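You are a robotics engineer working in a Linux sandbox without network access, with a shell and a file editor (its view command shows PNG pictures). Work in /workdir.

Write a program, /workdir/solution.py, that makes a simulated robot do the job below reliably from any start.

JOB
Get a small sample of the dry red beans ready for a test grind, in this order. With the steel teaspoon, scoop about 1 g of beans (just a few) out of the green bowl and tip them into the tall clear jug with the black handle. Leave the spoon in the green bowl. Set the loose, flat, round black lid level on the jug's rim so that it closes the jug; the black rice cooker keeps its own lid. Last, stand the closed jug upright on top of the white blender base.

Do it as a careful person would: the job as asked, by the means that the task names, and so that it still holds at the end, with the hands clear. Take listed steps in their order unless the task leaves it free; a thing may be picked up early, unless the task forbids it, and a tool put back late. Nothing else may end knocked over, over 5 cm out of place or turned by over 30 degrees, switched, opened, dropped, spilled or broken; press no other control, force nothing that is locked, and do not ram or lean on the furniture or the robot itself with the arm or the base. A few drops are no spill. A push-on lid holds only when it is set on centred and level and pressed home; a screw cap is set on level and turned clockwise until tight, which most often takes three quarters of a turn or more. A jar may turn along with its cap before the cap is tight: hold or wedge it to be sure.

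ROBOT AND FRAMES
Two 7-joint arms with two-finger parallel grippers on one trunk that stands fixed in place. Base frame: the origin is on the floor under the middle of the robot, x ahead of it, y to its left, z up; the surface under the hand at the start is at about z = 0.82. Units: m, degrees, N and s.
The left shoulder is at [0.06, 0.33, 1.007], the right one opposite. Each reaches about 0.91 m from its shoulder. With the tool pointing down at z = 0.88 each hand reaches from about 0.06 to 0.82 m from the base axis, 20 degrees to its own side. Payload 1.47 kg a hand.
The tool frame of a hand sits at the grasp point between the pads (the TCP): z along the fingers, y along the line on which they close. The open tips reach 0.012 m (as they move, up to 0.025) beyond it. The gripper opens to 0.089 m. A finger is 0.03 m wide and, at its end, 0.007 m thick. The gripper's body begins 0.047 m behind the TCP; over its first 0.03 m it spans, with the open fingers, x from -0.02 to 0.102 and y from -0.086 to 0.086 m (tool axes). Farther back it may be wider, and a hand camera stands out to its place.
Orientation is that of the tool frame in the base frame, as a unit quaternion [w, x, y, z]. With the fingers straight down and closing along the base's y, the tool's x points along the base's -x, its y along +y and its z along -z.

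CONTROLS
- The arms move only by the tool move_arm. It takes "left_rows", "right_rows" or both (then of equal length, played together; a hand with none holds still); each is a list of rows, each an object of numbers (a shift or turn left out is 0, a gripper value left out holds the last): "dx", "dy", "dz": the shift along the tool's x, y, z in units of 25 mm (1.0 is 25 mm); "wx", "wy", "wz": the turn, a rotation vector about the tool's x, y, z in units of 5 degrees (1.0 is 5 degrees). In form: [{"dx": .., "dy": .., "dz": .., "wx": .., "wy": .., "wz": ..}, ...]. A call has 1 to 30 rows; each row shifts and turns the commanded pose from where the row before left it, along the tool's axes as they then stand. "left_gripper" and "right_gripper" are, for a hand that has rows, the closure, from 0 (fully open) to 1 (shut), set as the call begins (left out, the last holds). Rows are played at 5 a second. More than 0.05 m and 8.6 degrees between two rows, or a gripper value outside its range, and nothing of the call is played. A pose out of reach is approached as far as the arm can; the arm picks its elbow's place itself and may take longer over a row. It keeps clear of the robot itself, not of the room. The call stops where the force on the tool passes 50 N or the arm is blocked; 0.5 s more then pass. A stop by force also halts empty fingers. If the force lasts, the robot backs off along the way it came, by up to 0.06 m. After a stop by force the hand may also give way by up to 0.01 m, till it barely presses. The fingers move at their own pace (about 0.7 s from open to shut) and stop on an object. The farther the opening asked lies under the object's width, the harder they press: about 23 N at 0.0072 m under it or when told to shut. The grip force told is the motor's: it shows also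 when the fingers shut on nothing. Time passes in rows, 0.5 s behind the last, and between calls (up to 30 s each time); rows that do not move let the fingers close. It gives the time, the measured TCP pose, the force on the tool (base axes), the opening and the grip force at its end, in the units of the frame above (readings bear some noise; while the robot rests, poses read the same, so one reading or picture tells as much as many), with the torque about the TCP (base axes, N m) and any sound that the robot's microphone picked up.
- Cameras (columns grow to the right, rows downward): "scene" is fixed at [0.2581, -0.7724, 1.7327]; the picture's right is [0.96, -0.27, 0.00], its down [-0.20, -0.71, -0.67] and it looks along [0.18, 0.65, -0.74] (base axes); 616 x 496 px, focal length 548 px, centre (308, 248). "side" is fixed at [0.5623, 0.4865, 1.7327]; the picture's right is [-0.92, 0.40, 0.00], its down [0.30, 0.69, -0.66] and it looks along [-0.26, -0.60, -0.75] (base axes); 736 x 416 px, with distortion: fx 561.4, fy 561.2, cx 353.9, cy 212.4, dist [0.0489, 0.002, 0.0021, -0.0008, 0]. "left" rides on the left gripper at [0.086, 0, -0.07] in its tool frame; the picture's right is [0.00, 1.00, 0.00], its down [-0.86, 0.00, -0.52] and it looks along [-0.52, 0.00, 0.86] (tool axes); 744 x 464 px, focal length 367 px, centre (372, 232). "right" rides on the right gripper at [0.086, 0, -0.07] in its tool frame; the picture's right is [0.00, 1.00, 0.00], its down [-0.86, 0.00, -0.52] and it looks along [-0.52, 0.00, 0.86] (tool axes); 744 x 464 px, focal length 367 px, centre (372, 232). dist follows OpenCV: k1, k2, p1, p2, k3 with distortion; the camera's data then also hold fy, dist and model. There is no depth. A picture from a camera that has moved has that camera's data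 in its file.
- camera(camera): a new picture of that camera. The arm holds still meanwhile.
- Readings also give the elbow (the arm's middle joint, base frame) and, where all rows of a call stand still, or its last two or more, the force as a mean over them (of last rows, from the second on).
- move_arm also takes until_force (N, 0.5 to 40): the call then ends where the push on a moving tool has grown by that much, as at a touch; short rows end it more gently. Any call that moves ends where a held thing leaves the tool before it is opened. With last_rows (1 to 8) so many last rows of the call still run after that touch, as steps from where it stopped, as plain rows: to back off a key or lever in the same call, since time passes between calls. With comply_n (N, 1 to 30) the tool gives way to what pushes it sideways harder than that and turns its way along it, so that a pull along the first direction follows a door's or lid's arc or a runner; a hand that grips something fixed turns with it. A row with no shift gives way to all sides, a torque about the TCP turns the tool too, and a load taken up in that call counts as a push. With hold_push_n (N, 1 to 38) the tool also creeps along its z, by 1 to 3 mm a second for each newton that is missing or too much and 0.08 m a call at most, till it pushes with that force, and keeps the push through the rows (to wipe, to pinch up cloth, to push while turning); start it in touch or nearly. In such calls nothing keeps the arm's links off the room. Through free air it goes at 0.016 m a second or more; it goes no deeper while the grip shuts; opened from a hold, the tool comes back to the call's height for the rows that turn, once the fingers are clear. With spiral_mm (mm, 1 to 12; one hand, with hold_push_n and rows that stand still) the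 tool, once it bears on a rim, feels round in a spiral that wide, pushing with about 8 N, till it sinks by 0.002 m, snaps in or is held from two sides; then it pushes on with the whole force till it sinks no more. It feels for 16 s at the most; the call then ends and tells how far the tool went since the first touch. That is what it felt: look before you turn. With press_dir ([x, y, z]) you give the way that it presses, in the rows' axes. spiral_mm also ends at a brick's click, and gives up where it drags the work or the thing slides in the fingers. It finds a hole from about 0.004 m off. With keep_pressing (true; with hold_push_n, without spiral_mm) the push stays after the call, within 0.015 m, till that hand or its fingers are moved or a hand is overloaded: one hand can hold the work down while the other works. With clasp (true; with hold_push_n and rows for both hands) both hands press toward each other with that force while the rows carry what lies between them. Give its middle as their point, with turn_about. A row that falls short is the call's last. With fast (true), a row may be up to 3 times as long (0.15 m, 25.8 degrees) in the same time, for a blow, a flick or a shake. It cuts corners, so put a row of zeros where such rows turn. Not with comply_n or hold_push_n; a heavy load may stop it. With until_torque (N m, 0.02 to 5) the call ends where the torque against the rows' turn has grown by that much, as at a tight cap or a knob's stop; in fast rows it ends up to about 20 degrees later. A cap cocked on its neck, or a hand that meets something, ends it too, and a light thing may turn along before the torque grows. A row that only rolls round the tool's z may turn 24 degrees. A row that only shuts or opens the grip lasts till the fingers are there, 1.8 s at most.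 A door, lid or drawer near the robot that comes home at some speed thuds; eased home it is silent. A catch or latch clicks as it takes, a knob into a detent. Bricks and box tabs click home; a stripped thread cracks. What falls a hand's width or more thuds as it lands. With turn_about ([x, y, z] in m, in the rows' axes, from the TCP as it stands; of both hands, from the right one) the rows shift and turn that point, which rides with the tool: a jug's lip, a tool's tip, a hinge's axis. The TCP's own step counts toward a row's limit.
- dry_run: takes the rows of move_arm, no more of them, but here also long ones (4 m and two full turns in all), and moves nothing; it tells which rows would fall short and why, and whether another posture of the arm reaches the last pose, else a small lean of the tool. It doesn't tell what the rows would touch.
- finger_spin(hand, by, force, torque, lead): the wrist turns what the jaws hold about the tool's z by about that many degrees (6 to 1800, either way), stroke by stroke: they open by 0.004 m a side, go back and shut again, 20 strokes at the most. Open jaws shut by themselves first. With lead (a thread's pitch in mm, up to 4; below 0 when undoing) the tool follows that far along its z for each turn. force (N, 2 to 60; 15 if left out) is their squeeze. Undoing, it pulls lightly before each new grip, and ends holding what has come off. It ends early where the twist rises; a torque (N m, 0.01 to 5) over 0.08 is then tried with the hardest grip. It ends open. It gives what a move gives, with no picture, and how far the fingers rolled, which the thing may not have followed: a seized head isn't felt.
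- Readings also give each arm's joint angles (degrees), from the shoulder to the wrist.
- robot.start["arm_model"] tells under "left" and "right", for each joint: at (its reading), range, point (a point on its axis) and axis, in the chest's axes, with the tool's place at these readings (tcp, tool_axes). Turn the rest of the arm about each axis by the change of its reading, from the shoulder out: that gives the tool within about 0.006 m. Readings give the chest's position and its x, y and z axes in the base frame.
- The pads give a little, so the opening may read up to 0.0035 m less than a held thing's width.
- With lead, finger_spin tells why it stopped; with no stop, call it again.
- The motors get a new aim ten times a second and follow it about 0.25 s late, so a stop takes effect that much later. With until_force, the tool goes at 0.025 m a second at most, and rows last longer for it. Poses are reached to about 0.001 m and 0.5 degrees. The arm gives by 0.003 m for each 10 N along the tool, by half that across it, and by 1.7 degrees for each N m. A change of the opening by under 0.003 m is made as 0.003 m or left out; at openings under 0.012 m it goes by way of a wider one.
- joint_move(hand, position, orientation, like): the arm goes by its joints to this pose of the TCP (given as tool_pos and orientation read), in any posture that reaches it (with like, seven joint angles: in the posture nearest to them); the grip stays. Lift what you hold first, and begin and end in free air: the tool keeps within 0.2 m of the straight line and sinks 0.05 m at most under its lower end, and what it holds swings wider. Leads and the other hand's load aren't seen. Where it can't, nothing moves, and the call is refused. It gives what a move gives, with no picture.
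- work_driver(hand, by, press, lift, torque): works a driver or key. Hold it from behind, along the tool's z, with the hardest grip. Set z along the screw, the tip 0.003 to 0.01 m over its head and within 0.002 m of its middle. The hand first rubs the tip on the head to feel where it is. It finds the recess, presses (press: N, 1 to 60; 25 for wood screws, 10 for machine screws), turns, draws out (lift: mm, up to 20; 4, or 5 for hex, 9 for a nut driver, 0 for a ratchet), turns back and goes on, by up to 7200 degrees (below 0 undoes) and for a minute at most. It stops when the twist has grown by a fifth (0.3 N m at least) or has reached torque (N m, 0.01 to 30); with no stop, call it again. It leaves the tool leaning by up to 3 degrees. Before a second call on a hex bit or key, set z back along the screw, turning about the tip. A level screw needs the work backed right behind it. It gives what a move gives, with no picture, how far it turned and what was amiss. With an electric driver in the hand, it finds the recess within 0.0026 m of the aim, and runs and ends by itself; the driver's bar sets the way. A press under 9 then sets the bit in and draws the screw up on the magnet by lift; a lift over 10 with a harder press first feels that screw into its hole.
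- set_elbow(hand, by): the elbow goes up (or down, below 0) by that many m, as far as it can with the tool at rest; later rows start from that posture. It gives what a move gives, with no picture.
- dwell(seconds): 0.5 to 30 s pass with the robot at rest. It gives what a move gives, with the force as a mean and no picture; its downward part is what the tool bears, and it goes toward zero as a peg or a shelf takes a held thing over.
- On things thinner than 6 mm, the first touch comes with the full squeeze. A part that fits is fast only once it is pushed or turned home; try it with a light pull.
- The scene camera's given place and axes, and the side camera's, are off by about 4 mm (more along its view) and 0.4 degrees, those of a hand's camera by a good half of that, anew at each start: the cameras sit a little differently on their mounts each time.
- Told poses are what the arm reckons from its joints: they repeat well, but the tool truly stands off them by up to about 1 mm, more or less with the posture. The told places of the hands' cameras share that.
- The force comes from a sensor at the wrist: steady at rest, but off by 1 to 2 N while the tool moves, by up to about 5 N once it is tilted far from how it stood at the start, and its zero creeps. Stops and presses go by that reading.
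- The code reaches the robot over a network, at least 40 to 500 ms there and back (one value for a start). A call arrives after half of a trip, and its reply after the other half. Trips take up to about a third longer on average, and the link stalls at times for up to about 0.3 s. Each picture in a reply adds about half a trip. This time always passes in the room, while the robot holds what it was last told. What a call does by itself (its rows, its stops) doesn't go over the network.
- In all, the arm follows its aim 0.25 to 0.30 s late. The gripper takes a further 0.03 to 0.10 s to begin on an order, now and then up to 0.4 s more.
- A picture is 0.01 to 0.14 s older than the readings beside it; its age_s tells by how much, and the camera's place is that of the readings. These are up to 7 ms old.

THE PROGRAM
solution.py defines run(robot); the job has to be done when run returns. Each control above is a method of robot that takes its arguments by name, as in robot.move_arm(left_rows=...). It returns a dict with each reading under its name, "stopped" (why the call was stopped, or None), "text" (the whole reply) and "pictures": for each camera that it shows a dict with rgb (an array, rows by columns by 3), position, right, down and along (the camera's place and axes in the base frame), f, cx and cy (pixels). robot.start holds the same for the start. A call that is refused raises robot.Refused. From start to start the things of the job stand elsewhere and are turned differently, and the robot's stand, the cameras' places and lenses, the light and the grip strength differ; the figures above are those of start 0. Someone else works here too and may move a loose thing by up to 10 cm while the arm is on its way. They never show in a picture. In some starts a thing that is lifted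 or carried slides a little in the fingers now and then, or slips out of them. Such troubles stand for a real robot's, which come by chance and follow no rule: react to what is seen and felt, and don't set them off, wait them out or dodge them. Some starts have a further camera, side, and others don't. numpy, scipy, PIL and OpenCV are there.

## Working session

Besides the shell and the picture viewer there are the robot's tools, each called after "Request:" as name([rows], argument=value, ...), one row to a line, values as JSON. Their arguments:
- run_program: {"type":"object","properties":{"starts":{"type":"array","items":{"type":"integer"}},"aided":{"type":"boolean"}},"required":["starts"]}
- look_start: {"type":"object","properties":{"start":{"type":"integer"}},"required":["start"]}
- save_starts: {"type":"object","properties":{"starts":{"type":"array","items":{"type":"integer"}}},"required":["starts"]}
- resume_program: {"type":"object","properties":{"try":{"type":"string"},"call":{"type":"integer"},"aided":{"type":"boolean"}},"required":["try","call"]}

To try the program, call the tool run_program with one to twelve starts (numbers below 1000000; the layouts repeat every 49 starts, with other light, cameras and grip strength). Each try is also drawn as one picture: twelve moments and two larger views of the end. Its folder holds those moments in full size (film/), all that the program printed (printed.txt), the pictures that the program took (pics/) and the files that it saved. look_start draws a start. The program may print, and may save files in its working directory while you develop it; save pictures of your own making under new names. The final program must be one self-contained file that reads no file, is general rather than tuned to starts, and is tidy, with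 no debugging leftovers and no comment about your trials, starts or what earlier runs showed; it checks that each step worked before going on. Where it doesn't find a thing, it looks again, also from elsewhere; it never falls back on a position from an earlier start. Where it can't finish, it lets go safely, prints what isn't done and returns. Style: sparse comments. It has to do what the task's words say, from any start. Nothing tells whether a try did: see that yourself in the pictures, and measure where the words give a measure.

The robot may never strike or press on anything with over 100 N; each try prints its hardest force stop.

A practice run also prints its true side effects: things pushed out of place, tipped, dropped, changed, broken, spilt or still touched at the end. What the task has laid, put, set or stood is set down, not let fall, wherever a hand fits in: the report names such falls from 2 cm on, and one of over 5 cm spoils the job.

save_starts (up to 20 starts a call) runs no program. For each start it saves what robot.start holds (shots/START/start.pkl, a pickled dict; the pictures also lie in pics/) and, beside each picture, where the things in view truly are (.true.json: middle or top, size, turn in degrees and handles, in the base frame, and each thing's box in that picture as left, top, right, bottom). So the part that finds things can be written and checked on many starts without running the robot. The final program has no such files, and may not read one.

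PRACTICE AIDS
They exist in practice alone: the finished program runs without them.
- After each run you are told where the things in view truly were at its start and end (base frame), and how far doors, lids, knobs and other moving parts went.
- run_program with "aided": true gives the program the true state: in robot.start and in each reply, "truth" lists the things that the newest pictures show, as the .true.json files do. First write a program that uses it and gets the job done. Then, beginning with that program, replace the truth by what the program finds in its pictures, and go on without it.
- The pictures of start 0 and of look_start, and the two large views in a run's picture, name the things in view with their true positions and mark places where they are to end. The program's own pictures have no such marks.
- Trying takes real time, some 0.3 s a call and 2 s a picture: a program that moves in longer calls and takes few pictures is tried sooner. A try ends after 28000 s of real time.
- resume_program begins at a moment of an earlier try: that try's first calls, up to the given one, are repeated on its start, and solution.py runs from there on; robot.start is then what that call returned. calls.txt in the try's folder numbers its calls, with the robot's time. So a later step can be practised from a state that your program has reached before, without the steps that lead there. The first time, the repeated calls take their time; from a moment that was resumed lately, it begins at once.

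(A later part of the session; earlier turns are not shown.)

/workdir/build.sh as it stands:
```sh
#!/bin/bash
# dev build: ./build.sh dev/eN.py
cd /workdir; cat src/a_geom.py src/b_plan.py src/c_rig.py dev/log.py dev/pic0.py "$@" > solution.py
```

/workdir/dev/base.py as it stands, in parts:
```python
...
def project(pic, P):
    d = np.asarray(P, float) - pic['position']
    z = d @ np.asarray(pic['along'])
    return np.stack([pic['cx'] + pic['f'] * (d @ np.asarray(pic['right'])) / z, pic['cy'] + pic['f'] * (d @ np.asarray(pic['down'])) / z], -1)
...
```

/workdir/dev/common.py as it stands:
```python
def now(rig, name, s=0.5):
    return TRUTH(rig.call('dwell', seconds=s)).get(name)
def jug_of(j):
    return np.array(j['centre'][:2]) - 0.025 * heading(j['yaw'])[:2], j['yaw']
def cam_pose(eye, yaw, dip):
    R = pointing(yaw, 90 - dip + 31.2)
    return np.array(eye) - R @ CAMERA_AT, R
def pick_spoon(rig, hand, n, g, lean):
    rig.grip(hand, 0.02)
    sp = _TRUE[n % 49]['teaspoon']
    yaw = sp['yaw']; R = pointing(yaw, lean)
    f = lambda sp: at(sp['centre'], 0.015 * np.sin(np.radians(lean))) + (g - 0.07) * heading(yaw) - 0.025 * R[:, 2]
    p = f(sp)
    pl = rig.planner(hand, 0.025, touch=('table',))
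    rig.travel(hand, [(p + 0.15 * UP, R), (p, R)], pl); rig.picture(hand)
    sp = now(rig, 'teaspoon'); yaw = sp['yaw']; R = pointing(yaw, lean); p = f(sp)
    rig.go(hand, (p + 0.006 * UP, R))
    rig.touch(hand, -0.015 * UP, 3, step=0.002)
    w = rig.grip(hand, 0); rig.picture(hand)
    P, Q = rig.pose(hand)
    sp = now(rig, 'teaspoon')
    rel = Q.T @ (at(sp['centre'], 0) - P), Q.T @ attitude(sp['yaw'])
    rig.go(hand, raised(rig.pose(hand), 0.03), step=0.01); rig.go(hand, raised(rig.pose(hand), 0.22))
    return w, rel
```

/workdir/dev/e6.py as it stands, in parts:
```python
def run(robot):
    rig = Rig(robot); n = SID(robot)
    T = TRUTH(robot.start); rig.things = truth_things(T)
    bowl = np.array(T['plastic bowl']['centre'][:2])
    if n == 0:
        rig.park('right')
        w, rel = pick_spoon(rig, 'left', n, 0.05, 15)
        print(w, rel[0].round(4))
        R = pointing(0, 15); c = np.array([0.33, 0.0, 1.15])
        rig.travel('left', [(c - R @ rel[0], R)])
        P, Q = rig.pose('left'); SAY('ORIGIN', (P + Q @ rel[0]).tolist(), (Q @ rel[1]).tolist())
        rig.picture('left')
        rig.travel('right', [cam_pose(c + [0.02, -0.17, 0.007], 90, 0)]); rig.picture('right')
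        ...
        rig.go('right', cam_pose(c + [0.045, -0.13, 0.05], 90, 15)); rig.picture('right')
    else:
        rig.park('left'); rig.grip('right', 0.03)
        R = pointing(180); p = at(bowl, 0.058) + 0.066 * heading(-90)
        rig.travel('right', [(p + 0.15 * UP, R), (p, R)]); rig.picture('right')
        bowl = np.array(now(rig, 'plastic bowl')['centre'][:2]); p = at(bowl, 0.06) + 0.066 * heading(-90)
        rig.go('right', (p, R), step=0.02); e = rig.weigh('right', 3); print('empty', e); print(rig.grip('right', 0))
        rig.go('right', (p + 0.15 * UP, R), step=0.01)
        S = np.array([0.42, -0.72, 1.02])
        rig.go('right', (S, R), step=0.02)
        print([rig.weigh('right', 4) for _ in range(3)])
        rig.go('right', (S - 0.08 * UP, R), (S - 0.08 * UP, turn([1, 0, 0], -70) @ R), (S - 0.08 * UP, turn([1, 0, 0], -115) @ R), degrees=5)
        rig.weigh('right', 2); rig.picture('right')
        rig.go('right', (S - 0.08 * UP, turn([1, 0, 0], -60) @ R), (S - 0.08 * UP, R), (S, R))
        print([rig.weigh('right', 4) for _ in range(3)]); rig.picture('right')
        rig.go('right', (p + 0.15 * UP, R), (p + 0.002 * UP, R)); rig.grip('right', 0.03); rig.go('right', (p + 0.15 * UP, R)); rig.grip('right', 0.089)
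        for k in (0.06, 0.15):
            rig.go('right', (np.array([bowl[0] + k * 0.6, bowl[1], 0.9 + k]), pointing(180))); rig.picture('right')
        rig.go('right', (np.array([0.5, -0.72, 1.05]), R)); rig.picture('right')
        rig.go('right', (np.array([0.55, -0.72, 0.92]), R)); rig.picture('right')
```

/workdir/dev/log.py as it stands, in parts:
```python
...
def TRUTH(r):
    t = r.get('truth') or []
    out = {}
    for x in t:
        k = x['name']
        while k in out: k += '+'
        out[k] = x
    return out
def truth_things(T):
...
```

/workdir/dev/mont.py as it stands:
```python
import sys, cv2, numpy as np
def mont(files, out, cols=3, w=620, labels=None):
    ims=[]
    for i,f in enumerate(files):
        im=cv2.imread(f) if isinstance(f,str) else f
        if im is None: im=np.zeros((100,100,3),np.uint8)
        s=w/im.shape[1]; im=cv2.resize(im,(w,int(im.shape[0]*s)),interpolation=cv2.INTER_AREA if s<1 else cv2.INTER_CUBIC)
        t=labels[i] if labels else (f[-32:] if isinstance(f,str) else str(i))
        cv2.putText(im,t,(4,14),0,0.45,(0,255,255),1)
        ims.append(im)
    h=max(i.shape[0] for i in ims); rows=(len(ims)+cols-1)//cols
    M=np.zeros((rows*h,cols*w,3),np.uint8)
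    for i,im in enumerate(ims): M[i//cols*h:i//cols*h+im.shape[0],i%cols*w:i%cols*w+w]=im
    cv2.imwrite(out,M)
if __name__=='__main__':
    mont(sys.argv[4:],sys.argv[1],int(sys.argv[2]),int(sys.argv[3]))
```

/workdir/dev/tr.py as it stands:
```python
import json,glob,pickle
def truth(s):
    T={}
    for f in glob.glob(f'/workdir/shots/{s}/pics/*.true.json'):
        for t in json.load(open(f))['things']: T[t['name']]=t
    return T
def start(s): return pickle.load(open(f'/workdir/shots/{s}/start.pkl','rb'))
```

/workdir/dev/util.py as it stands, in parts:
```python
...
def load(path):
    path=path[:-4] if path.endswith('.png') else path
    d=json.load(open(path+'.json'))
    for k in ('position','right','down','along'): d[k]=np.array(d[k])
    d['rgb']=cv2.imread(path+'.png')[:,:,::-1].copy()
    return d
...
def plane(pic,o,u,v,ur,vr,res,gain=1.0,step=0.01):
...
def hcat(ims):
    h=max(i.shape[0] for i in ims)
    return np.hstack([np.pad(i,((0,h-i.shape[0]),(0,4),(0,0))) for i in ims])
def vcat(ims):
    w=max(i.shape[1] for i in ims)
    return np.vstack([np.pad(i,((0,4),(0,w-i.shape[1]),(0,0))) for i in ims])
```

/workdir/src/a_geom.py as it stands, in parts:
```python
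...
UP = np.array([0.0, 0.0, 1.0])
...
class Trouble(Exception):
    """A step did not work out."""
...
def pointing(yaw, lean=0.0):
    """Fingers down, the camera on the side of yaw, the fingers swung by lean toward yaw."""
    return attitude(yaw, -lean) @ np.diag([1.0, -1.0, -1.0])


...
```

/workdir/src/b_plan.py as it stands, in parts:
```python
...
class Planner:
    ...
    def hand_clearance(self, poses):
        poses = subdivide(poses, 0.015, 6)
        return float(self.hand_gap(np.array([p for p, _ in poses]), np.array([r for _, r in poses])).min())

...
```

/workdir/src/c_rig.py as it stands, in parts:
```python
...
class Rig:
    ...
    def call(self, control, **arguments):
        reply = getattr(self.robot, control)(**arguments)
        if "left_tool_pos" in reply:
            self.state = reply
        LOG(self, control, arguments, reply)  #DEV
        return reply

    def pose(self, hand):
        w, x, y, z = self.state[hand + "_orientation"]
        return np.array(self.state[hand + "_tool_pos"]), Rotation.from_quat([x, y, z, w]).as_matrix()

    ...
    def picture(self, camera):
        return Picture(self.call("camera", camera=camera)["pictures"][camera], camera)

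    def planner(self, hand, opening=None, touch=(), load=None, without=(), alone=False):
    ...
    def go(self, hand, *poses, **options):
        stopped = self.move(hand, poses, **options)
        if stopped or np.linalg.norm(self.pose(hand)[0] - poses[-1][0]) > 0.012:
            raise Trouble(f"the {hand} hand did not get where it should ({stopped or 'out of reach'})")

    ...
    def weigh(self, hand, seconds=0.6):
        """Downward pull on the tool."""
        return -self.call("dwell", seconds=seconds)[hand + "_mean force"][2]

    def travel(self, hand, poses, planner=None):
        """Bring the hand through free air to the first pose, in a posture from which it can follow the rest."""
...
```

View /workdir/tmp/m.png

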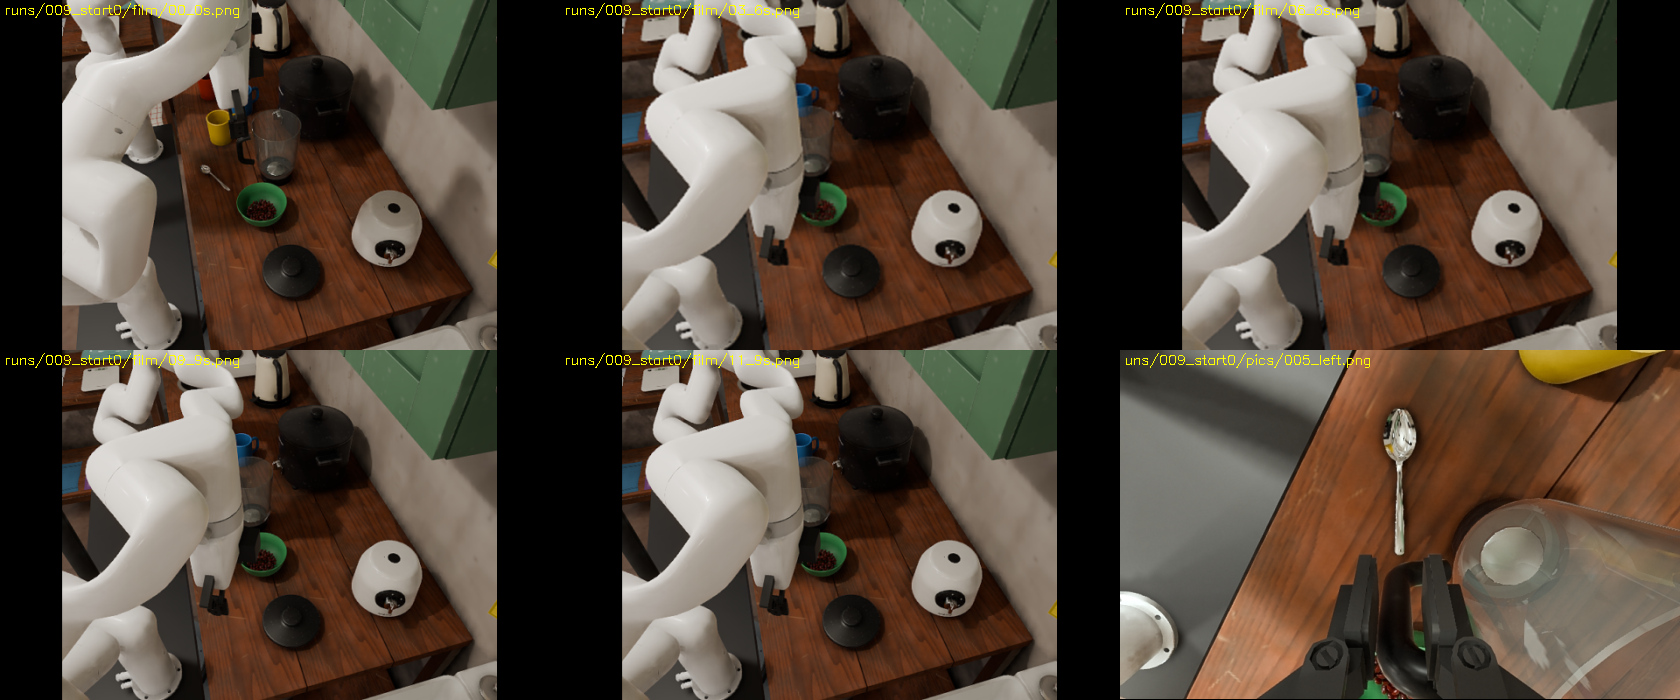

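```bash
cd /workdir
python - <<'EOF'
import re
s=open('/workdir/dev/common.py').read()
s=s.replace("""    rig.travel(hand, [(p + 0.15 * UP, R), (p, R)], pl); rig.picture(hand)
    sp = now(rig, 'teaspoon'); yaw = sp['yaw']; R = pointing(yaw, lean); p = f(sp)
    rig.go(hand, (p + 0.006 * UP, R))
""","""    rig.travel(hand, [(p + 0.24 * UP, R), (p, R)], pl); rig.picture(hand)
    for h in (0.12, 0.05, 0.006):
        T = TRUTH(rig.call('dwell', seconds=0.5)); rig.things.update(truth_things(T))
        sp = T['teaspoon']; yaw = sp['yaw']; R = pointing(yaw, lean); p = f(sp)
        c = rig.planner(hand, 0.025, touch=('table',)).hand_clearance([rig.pose(hand), (p + h * UP, R)])
        if c < 0: raise Trouble(f'blocked {c}')
        rig.go(hand, (p + h * UP, R), step=0.02)
""")
open('/workdir/dev/common.py','w').write(s)
s=open('/workdir/dev/e6.py').read()
s=s.replace("if n == 0:","if n in (0, 8, 9):")
a=s.index("        S = np.array"); b=s.index("        rig.go('right', (p + 0.15 * UP, R), (p + 0.002")
s=s[:a]+"""        S = np.array([0.42, -0.68, 1.05]); Q = pointing(140)
        rig.go('right', (S, Q), step=0.02, degrees=4)
        print([rig.weigh('right', 4) for _ in range(3)])
        rig.go('right', (S, pointing(140, -55)), (S, pointing(140, -108)), degrees=4)
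        rig.weigh('right', 2); rig.picture('right')
        rig.go('right', (S, pointing(140, -55)), (S, Q))
        print([rig.weigh('right', 4) for _ in range(3)]); rig.picture('right')
"""+s[b:]
s=s.replace("(np.array([0.5, -0.72, 1.05]), R)","(np.array([0.5, -0.72, 1.05]), Q)").replace("(np.array([0.55, -0.72, 0.92]), R)","(np.array([0.55, -0.72, 0.92]), Q)")
open('/workdir/dev/e6.py','w').write(s)
EOF
./build.sh dev/common.py dev/e6.py
```

```text
(no output)
```

Request:
run_program(starts=[8,49], aided=true)

```text
start 8: the program ran to its end; ended at 37 s after 24 calls; force stops 0; side effects: teaspoon is still touched; picture: runs/010_start8/film.png
truly, at the start (base frame, m): teaspoon middle [0.243, 0.148, 0.827], turned 84.0 degrees; plastic bowl middle [0.39, -0.145, 0.85], turned 180.0 degrees; blender jug middle [0.445, -0.005, 0.923], turned 180.0 degrees; blender lid middle [0.412, -0.332, 0.839], turned 122.0 degrees; blender middle [0.69, -0.095, 0.895], turned -92.0 degrees; plastic mug middle [0.348, 0.211, 0.868], turned 20.0 degrees; blender speed dial middle [0.597, -0.092, 0.905], turned to 0.0 degrees (shut 0.0, open 120.0)
truly, at the end (base frame, m): teaspoon middle [0.328, 0.001, 1.157], turned 0.0 degrees; plastic bowl middle [0.39, -0.145, 0.85], turned 180.0 degrees; blender jug middle [0.445, -0.005, 0.923], turned 180.0 degrees; blender lid middle [0.412, -0.332, 0.839], turned 122.0 degrees; blender middle [0.69, -0.095, 0.895], turned -92.0 degrees; blender speed dial middle [0.597, -0.092, 0.905], turned to 0.0 degrees (shut 0.0, open 120.0); blender drive middle [0.69, -0.095, 0.966], turned to -0.0 degrees (shut 0.0, open 180.0); plastic mug middle [0.348, 0.211, 0.868], turned 20.0 degrees; rice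 cooker heat dial middle [0.533, 0.215, 0.872], turned to 210.0 degrees (shut 210.0, open 0.0); rice cooker lid middle [0.663, 0.215, 1.035], turned -90.0 degrees
truly, parts that move: blender speed dial turns from 0 (shut) to 120 (open) degrees: 0 at the start, 0 to 0 on the way, 0 at the end; rice cooker heat dial turns from 210 (shut) to 0 (open) degrees: 210 at the start, 210 to 210 on the way, 210 at the end; blender drive turns from 0 (shut) to 180 (open) degrees: -0 at the start, -0 to -0 on the way, -0 at the end
0.0082 [0.019  0.     0.0341]

start 49: the program ran to its end; ended at 81 s after 33 calls; force stops 0; side effects: none; picture: runs/010_start49/film.png
truly, at the start (base frame, m): teaspoon middle [0.279, 0.057, 0.827], turned 121.0 degrees; plastic bowl middle [0.39, -0.114, 0.85], turned 180.0 degrees; blender jug middle [0.445, 0.026, 0.923], turned -180.0 degrees; blender lid middle [0.416, -0.317, 0.839], turned -121.0 degrees; blender middle [0.685, -0.29, 0.895], turned -23.0 degrees
truly, at the end (base frame, m): teaspoon middle [0.279, 0.057, 0.827], turned 121.0 degrees; plastic bowl middle [0.39, -0.104, 0.85], turned 180.0 degrees; blender jug middle [0.446, 0.026, 0.923], turned -179.0 degrees; blender lid middle [0.416, -0.317, 0.839], turned -121.0 degrees; blender middle [0.685, -0.29, 0.895], turned -23.0 degrees; plug middle [0.792, -0.61, 0.873], turned -90.0 degrees; blender speed dial middle [0.648, -0.375, 0.905], turned to 0.0 degrees (shut 0.0, open 120.0); plastic mug middle [0.347, 0.502, 0.868], turned 20.0 degrees; plastic mug middle [0.447, 0.372, 0.868], turned 20.0 degrees; plastic mug middle [0.347, 0.242, 0.868], turned 20.0 degrees
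truly, parts that move: blender drive turns from 0 (shut) to 180 (open) degrees: -0 at the start, -0 to -0 on the way, -0 at the end; blender speed dial turns from 0 (shut) to 120 (open) degrees: 0 at the start, 0 to 0 on the way, 0 at the end; rice cooker heat dial turns from 210 (shut) to 0 (open) degrees: 210 at the start, 210 to 210 on the way, 210 at the end; tap spout turns from 0 (shut) to 60 (open) degrees: 0 at the start, 0 to 0 on the way, 0 at the end; hot tap turns from 0 (shut) to 85 (open) degrees: 0 at the start, 0 to 0 on the way, 0 at the end; cold tap turns from 0 (shut) to 85 (open) degrees: -0 at the start, -0 to -0 on the way, -0 at the end
empty -0.12
0.0093
[1.03, 1.04, 1.03]
[0.99, 0.97, 1.02]
```

```bash
cd /workdir && python dev/mont.py tmp/m.png 3 600 runs/010_start49/pics/0[0-9][1-9]_right.png runs/010_start49/pics/0[1-9]0_right.png; ls runs/010_start49/pics runs/010_start8/pics | grep png | tr '\n' ' '; grep ORIGIN runs/010_start8/log.txt
```

```text
000_left.png 000_right.png 000_scene.png 000_side.png 005_right.png 021_right.png 028_right.png 036_right.png 038_right.png 041_right.png 043_right.png 000_left.png 000_right.png 000_scene.png 000_side.png 005_left.png 016_left.png 022_left.png 024_right.png 027_right.png 029_right.png ORIGIN [0.33075882785677163, 0.0004391646252588004, 1.1506071616527391] [[0.9999941333102431, -5.7479372795905985e-05, 0.003424914775311207], [5.741274178125044e-05, 0.9999999981607269, 1.955310893137571e-05], [-0.0034249158929122695, -1.9356360471732446e-05, 0.9999941347710287]][ WARN:0@0.124] global loadsave.cpp:275 findDecoder imread_('runs/010_start49/pics/0[1-9]0_right.png'): can't open/read file: check file path/integrity
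```

View /workdir/tmp/m.png

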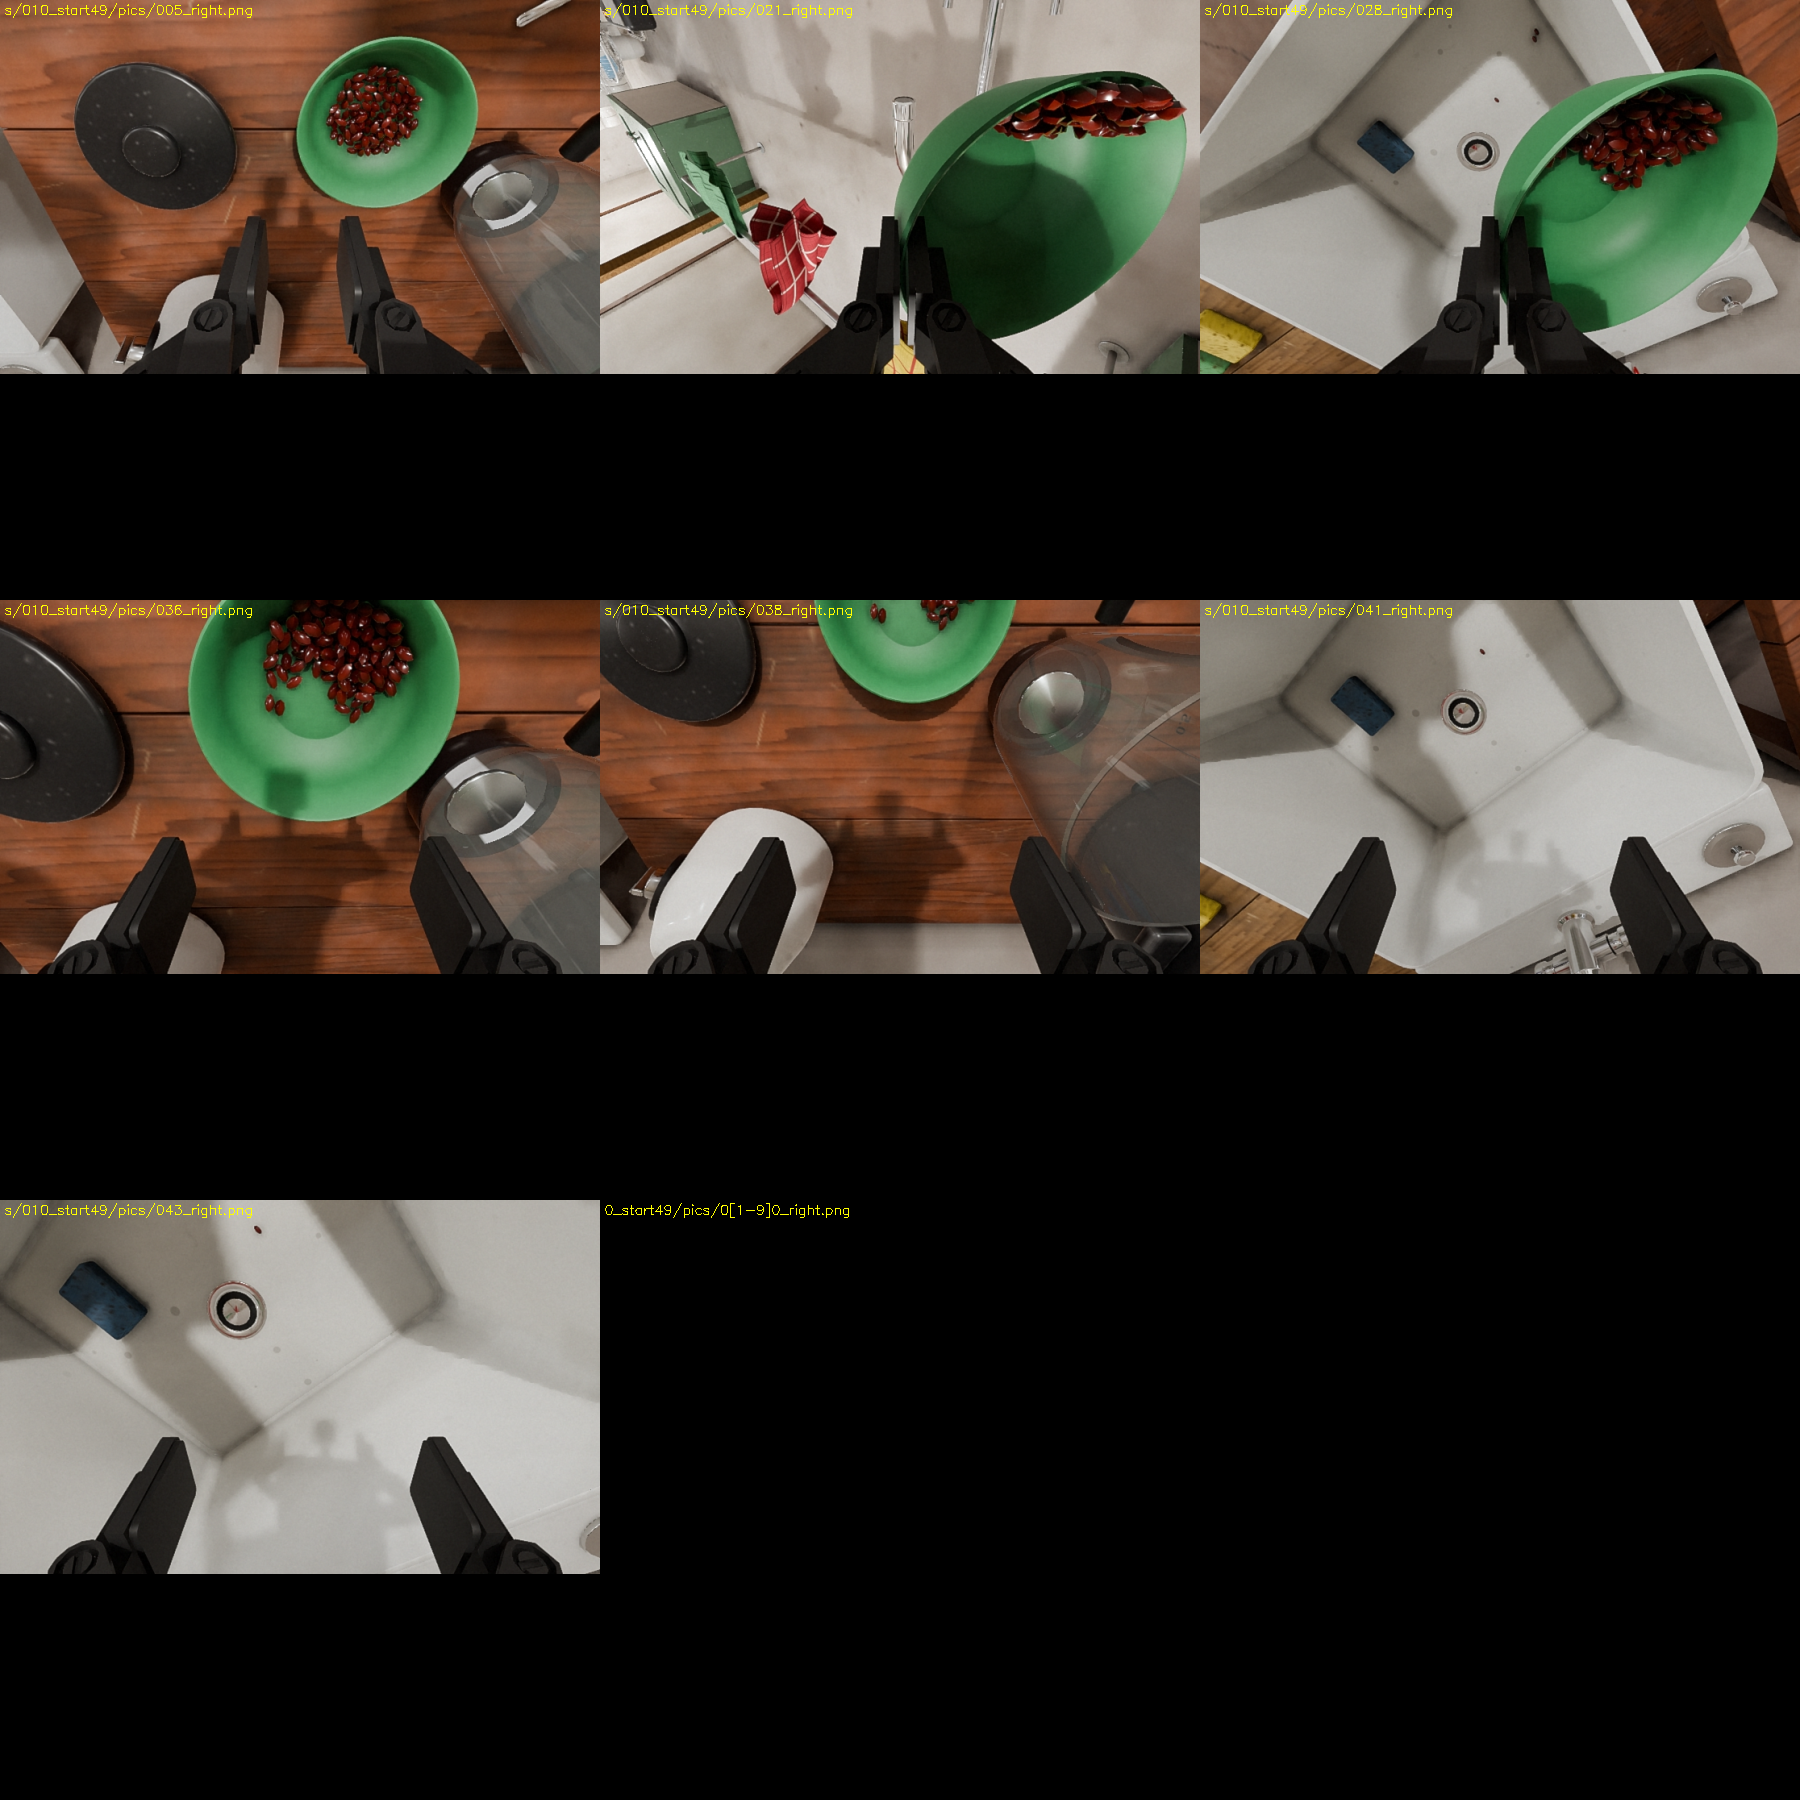

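```bash
cd /workdir && cat > tmp/t2.py <<'EOF'
exec(open('/workdir/dev/util.py').read())
o=[0.3283,0.0005,1.1506]
a=plane(load('runs/010_start8/pics/024_right.png'),o,[1,0,0],[0,0,1],(-0.08,0.08),(-0.012,0.035),0.00011,1.2)
b=plane(load('runs/010_start8/pics/027_right.png'),o,[1,0,0],[0,0,1],(-0.08,0.08),(-0.012,0.035),0.00011,1.2)
c=cv2.imread('runs/010_start8/pics/022_left.png'); d=cv2.imread('runs/010_start8/pics/029_right.png')
cv2.imwrite('tmp/m.png',vcat([a,b,hcat([c[:330],d[:330]])]))
EOF
python tmp/t2.py
python - <<'EOF'
s=open('/workdir/dev/e6.py').read()
s=s.replace("0.42, -0.68, 1.05","0.44, -0.68, 1.13").replace("pointing(140, -108)","pointing(140, -138)").replace("[rig.weigh('right', 4) for _ in range(3)]","[rig.weigh('right', 8) for _ in range(4)]")
s=s.replace("(np.array([0.55, -0.72, 0.92]), Q)","(np.array([0.47, -0.66, 0.95]), Q)")
open('/workdir/dev/e6.py','w').write(s)
EOF
./build.sh dev/common.py dev/e6.py
```

```text
(no output)
```

View /workdir/tmp/m.png

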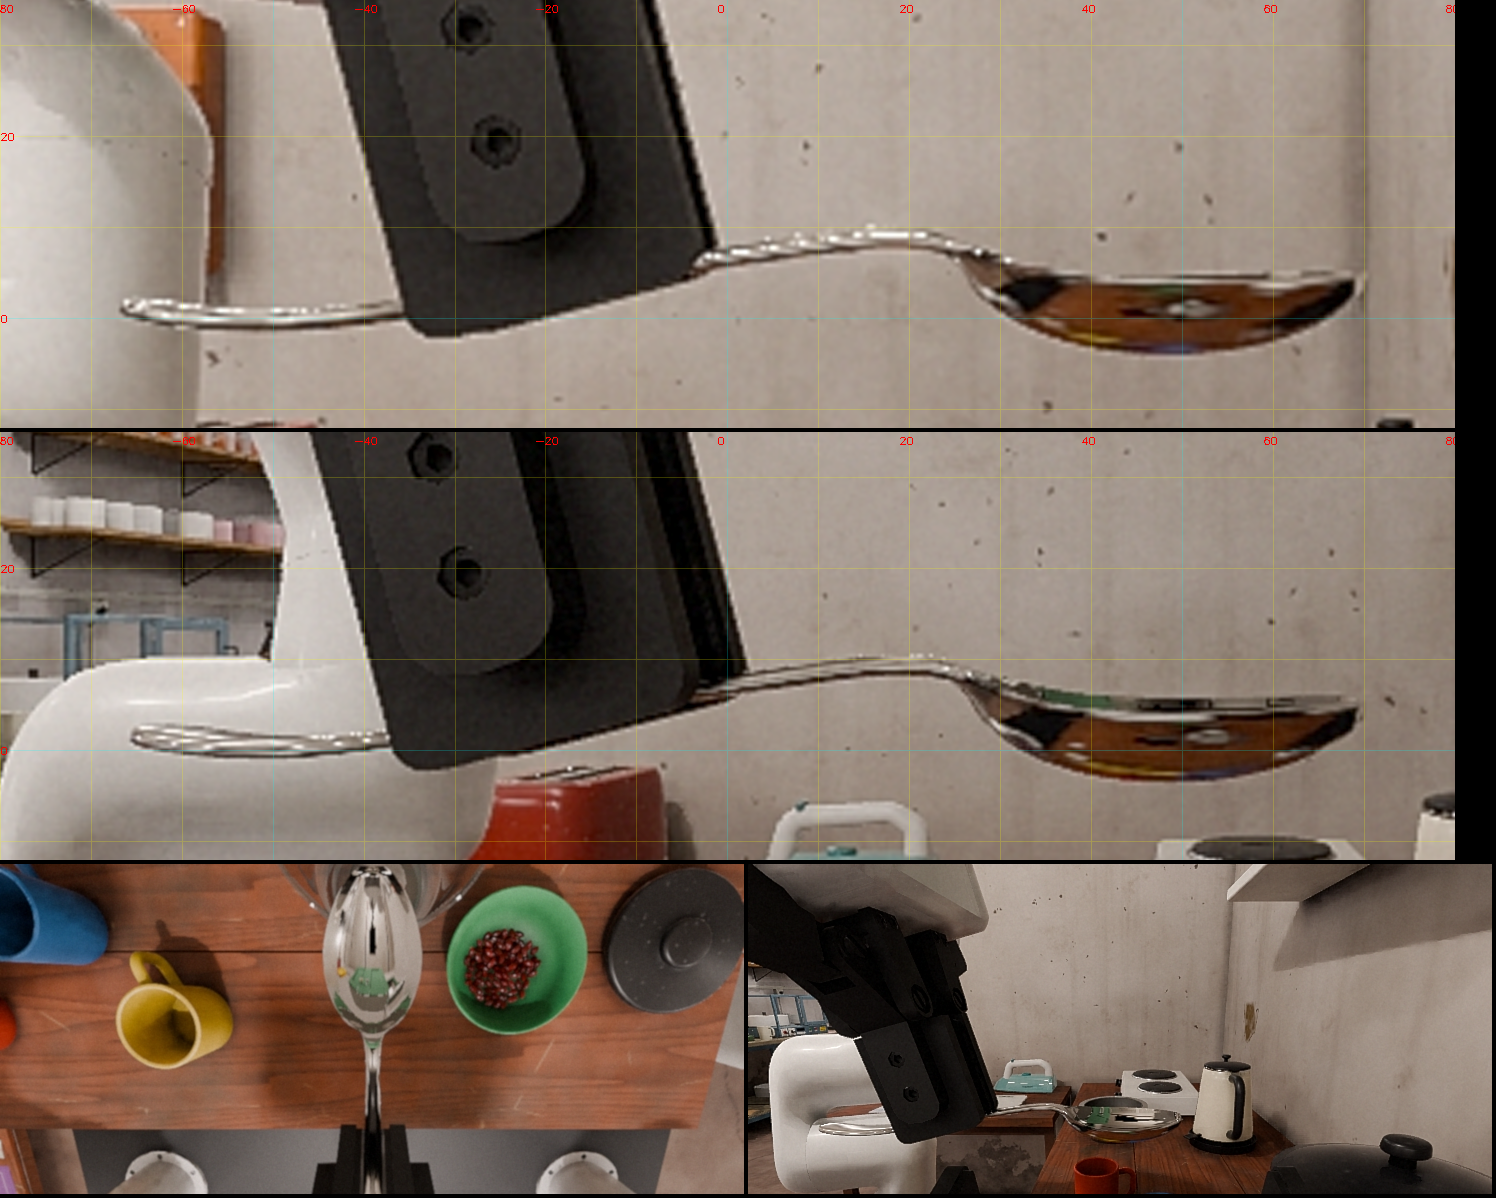

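Request:
run_program(starts=[49], aided=true)

```text
start 49: the program ran to its end; ended at 122 s after 36 calls; force stops 0; side effects: none; picture: runs/011_start49/film.png
truly, at the start (base frame, m): teaspoon middle [0.279, 0.057, 0.827], turned 121.0 degrees; plastic bowl middle [0.39, -0.114, 0.85], turned 180.0 degrees; blender jug middle [0.445, 0.026, 0.923], turned -180.0 degrees; blender lid middle [0.416, -0.317, 0.839], turned -121.0 degrees; blender middle [0.685, -0.29, 0.895], turned -23.0 degrees
truly, at the end (base frame, m): teaspoon middle [0.279, 0.057, 0.827], turned 121.0 degrees; plastic bowl middle [0.392, -0.104, 0.85], turned 180.0 degrees; blender jug middle [0.446, 0.025, 0.923], turned -179.0 degrees; blender lid middle [0.416, -0.317, 0.839], turned -121.0 degrees; blender middle [0.685, -0.29, 0.895], turned -23.0 degrees; plug middle [0.792, -0.61, 0.873], turned -90.0 degrees; blender speed dial middle [0.648, -0.375, 0.905], turned to 0.0 degrees (shut 0.0, open 120.0); plastic mug middle [0.347, 0.502, 0.868], turned 20.0 degrees; plastic mug middle [0.447, 0.372, 0.868], turned 20.0 degrees; plastic mug middle [0.347, 0.242, 0.868], turned 20.0 degrees; blender drive middle [0.685, -0.29, 0.966], turned to -0.0 degrees (shut 0.0, open 180.0)
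truly, parts that move: blender drive turns from 0 (shut) to 180 (open) degrees: -0 at the start, -0 to -0 on the way, -0 at the end; blender speed dial turns from 0 (shut) to 120 (open) degrees: 0 at the start, 0 to 0 on the way, 0 at the end; rice cooker heat dial turns from 210 (shut) to 0 (open) degrees: 210 at the start, 210 to 210 on the way, 210 at the end; tap spout turns from 0 (shut) to 60 (open) degrees: 0 at the start, 0 to 0 on the way, 0 at the end; hot tap turns from 0 (shut) to 85 (open) degrees: 0 at the start, 0 to 0 on the way, 0 at the end; cold tap turns from 0 (shut) to 85 (open) degrees: -0 at the start, -0 to -0 on the way, -0 at the end
empty -0.12
0.0093
[1.06, 1.06, 1.06, 1.03]
[0.83, 0.84, 0.79, 0.77]
```

```bash
cd /workdir && ls runs/011_start49/pics | grep png | tr '\n' ' '; python - <<'EOF'
import cv2,glob,numpy as np
f=sorted(glob.glob('/workdir/runs/011_start49/pics/*right.png'))
ims=[cv2.imread(x) for x in f[3:]]
cv2.imwrite('/workdir/tmp/m.png',np.vstack([np.hstack([ims[0],ims[1]]),np.hstack([ims[3],ims[4]])]))
EOF
```

```text
000_left.png 000_right.png 000_scene.png 000_side.png 005_right.png 026_right.png 037_right.png 044_right.png 046_right.png 049_right.png 051_right.png 
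```

View /workdir/tmp/m.png

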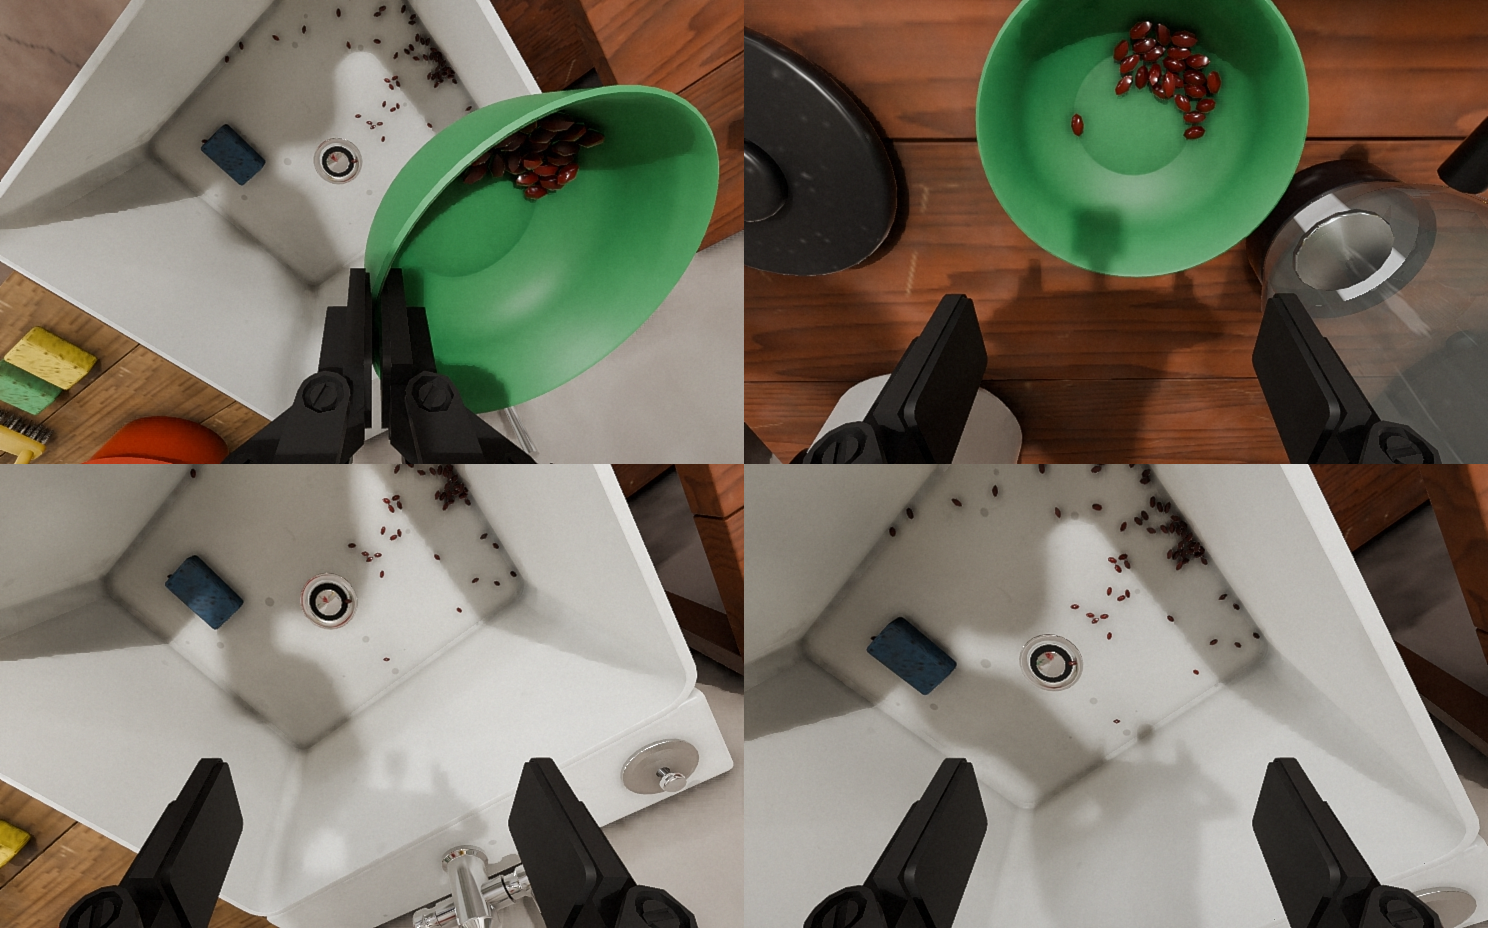

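```bash
cd /workdir && cat > tmp/t2.py <<'EOF'
exec(open('/workdir/dev/util.py').read())
for f in sorted(glob.glob('runs/00[45]_start0/pics/0*_right.json'))+sorted(glob.glob('runs/00[45]_start0/pics/0*_left.json')):
    p=load(f[:-5]); uv=project(p,np.array([[0.39,-0.114,0.85]]))[0]
    d=p['position']-[0.39,-0.114,0.85]
    if 0<uv[0]<744 and 0<uv[1]<464 and d@p['along']<0: print(f,uv.round(),round(np.linalg.norm(d),3),round(np.degrees(np.arcsin(d[2]/np.linalg.norm(d)))))
a=load('runs/011_start49/pics/044_right.png'); b=load('runs/011_start49/pics/046_right.png')
ims=[]
for z in (0.824,0.881):
    ims.append(hcat([plane(p,[0.392,-0.104,z],[0,1,0],[-1,0,0],(-0.075,0.075),(-0.075,0.075),0.00022,1.2) for p in (a,b)]))
cv2.imwrite('tmp/m.png',vcat(ims)); print(a['position'],b['position'])
EOF
python tmp/t2.py
```

```text
runs/004_start0/pics/000_right.json [446. 136.] 0.534 70
runs/004_start0/pics/002_right.json [546. 169.] 0.439 57
runs/004_start0/pics/014_right.json [372. 200.] 0.348 84
runs/004_start0/pics/017_right.json [359. 234.] 0.2 58
runs/004_start0/pics/024_right.json [500. 131.] 0.339 43
runs/004_start0/pics/026_right.json [490. 125.] 0.331 42
runs/005_start0/pics/000_right.json [446. 136.] 0.534 70
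runs/005_start0/pics/048_right.json [464.  34.] 0.186 36
runs/005_start0/pics/051_right.json [388. 159.] 0.23 20
runs/005_start0/pics/057_right.json [687. 171.] 0.307 15
runs/004_start0/pics/000_left.json [219. 103.] 0.471 66
runs/004_start0/pics/004_left.json [181. 159.] 0.383 57
runs/004_start0/pics/006_left.json [196. 253.] 0.404 48
runs/005_start0/pics/000_left.json [219. 103.] 0.471 66
runs/005_start0/pics/012_left.json [448. 283.] 0.45 49
runs/005_start0/pics/031_left.json [386. 376.] 0.51 67
runs/005_start0/pics/037_left.json [490. 154.] 0.452 70
[ 0.3415 -0.1149  1.0307] [ 0.394  -0.1128  1.1206]
```

View /workdir/tmp/m.png

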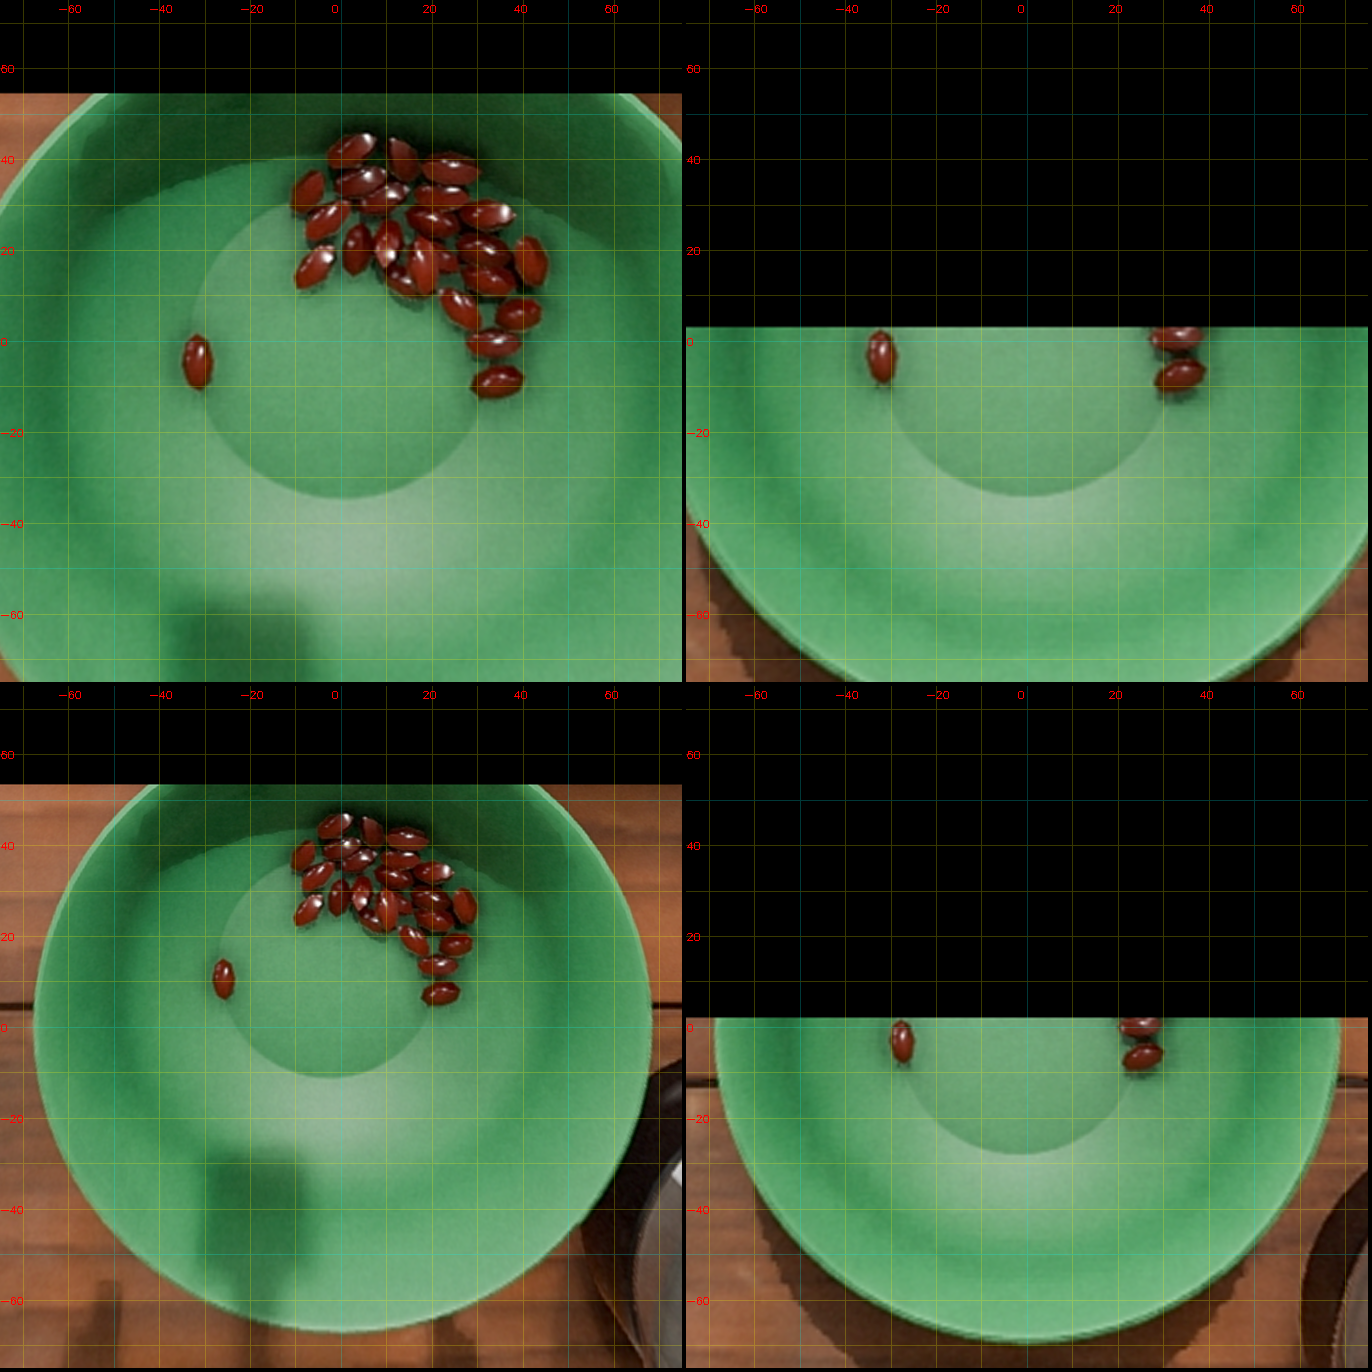

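```bash
cd /workdir && cat > tmp/t2.py <<'EOF'
exec(open('/workdir/dev/util.py').read())
p=load('runs/005_start0/pics/051_right.png')
c=np.array([0.39,-0.114,0.82])
S=4
im=cv2.resize(p['rgb'][60:260,240:540,::-1],None,fx=S,fy=S,interpolation=cv2.INTER_CUBIC)
im=(255*(im/255.)**0.6).astype(np.uint8)
a=np.radians(np.arange(0,360,3))
for r,z in [(0.036,0.001),(0.048,0.01),(0.056,0.02),(0.061,0.03),(0.065,0.04),(0.0675,0.05),(0.069,0.061)]:
    uv=project(p,c+np.c_[r*np.cos(a),r*np.sin(a),0*a+z])
    for u,v in (uv-[240,60])*S: cv2.circle(im,(int(u),int(v)),1,(255,0,255),-1)
cv2.imwrite('tmp/m.png',im)
EOF
python tmp/t2.py
```

```text
(no output)
```

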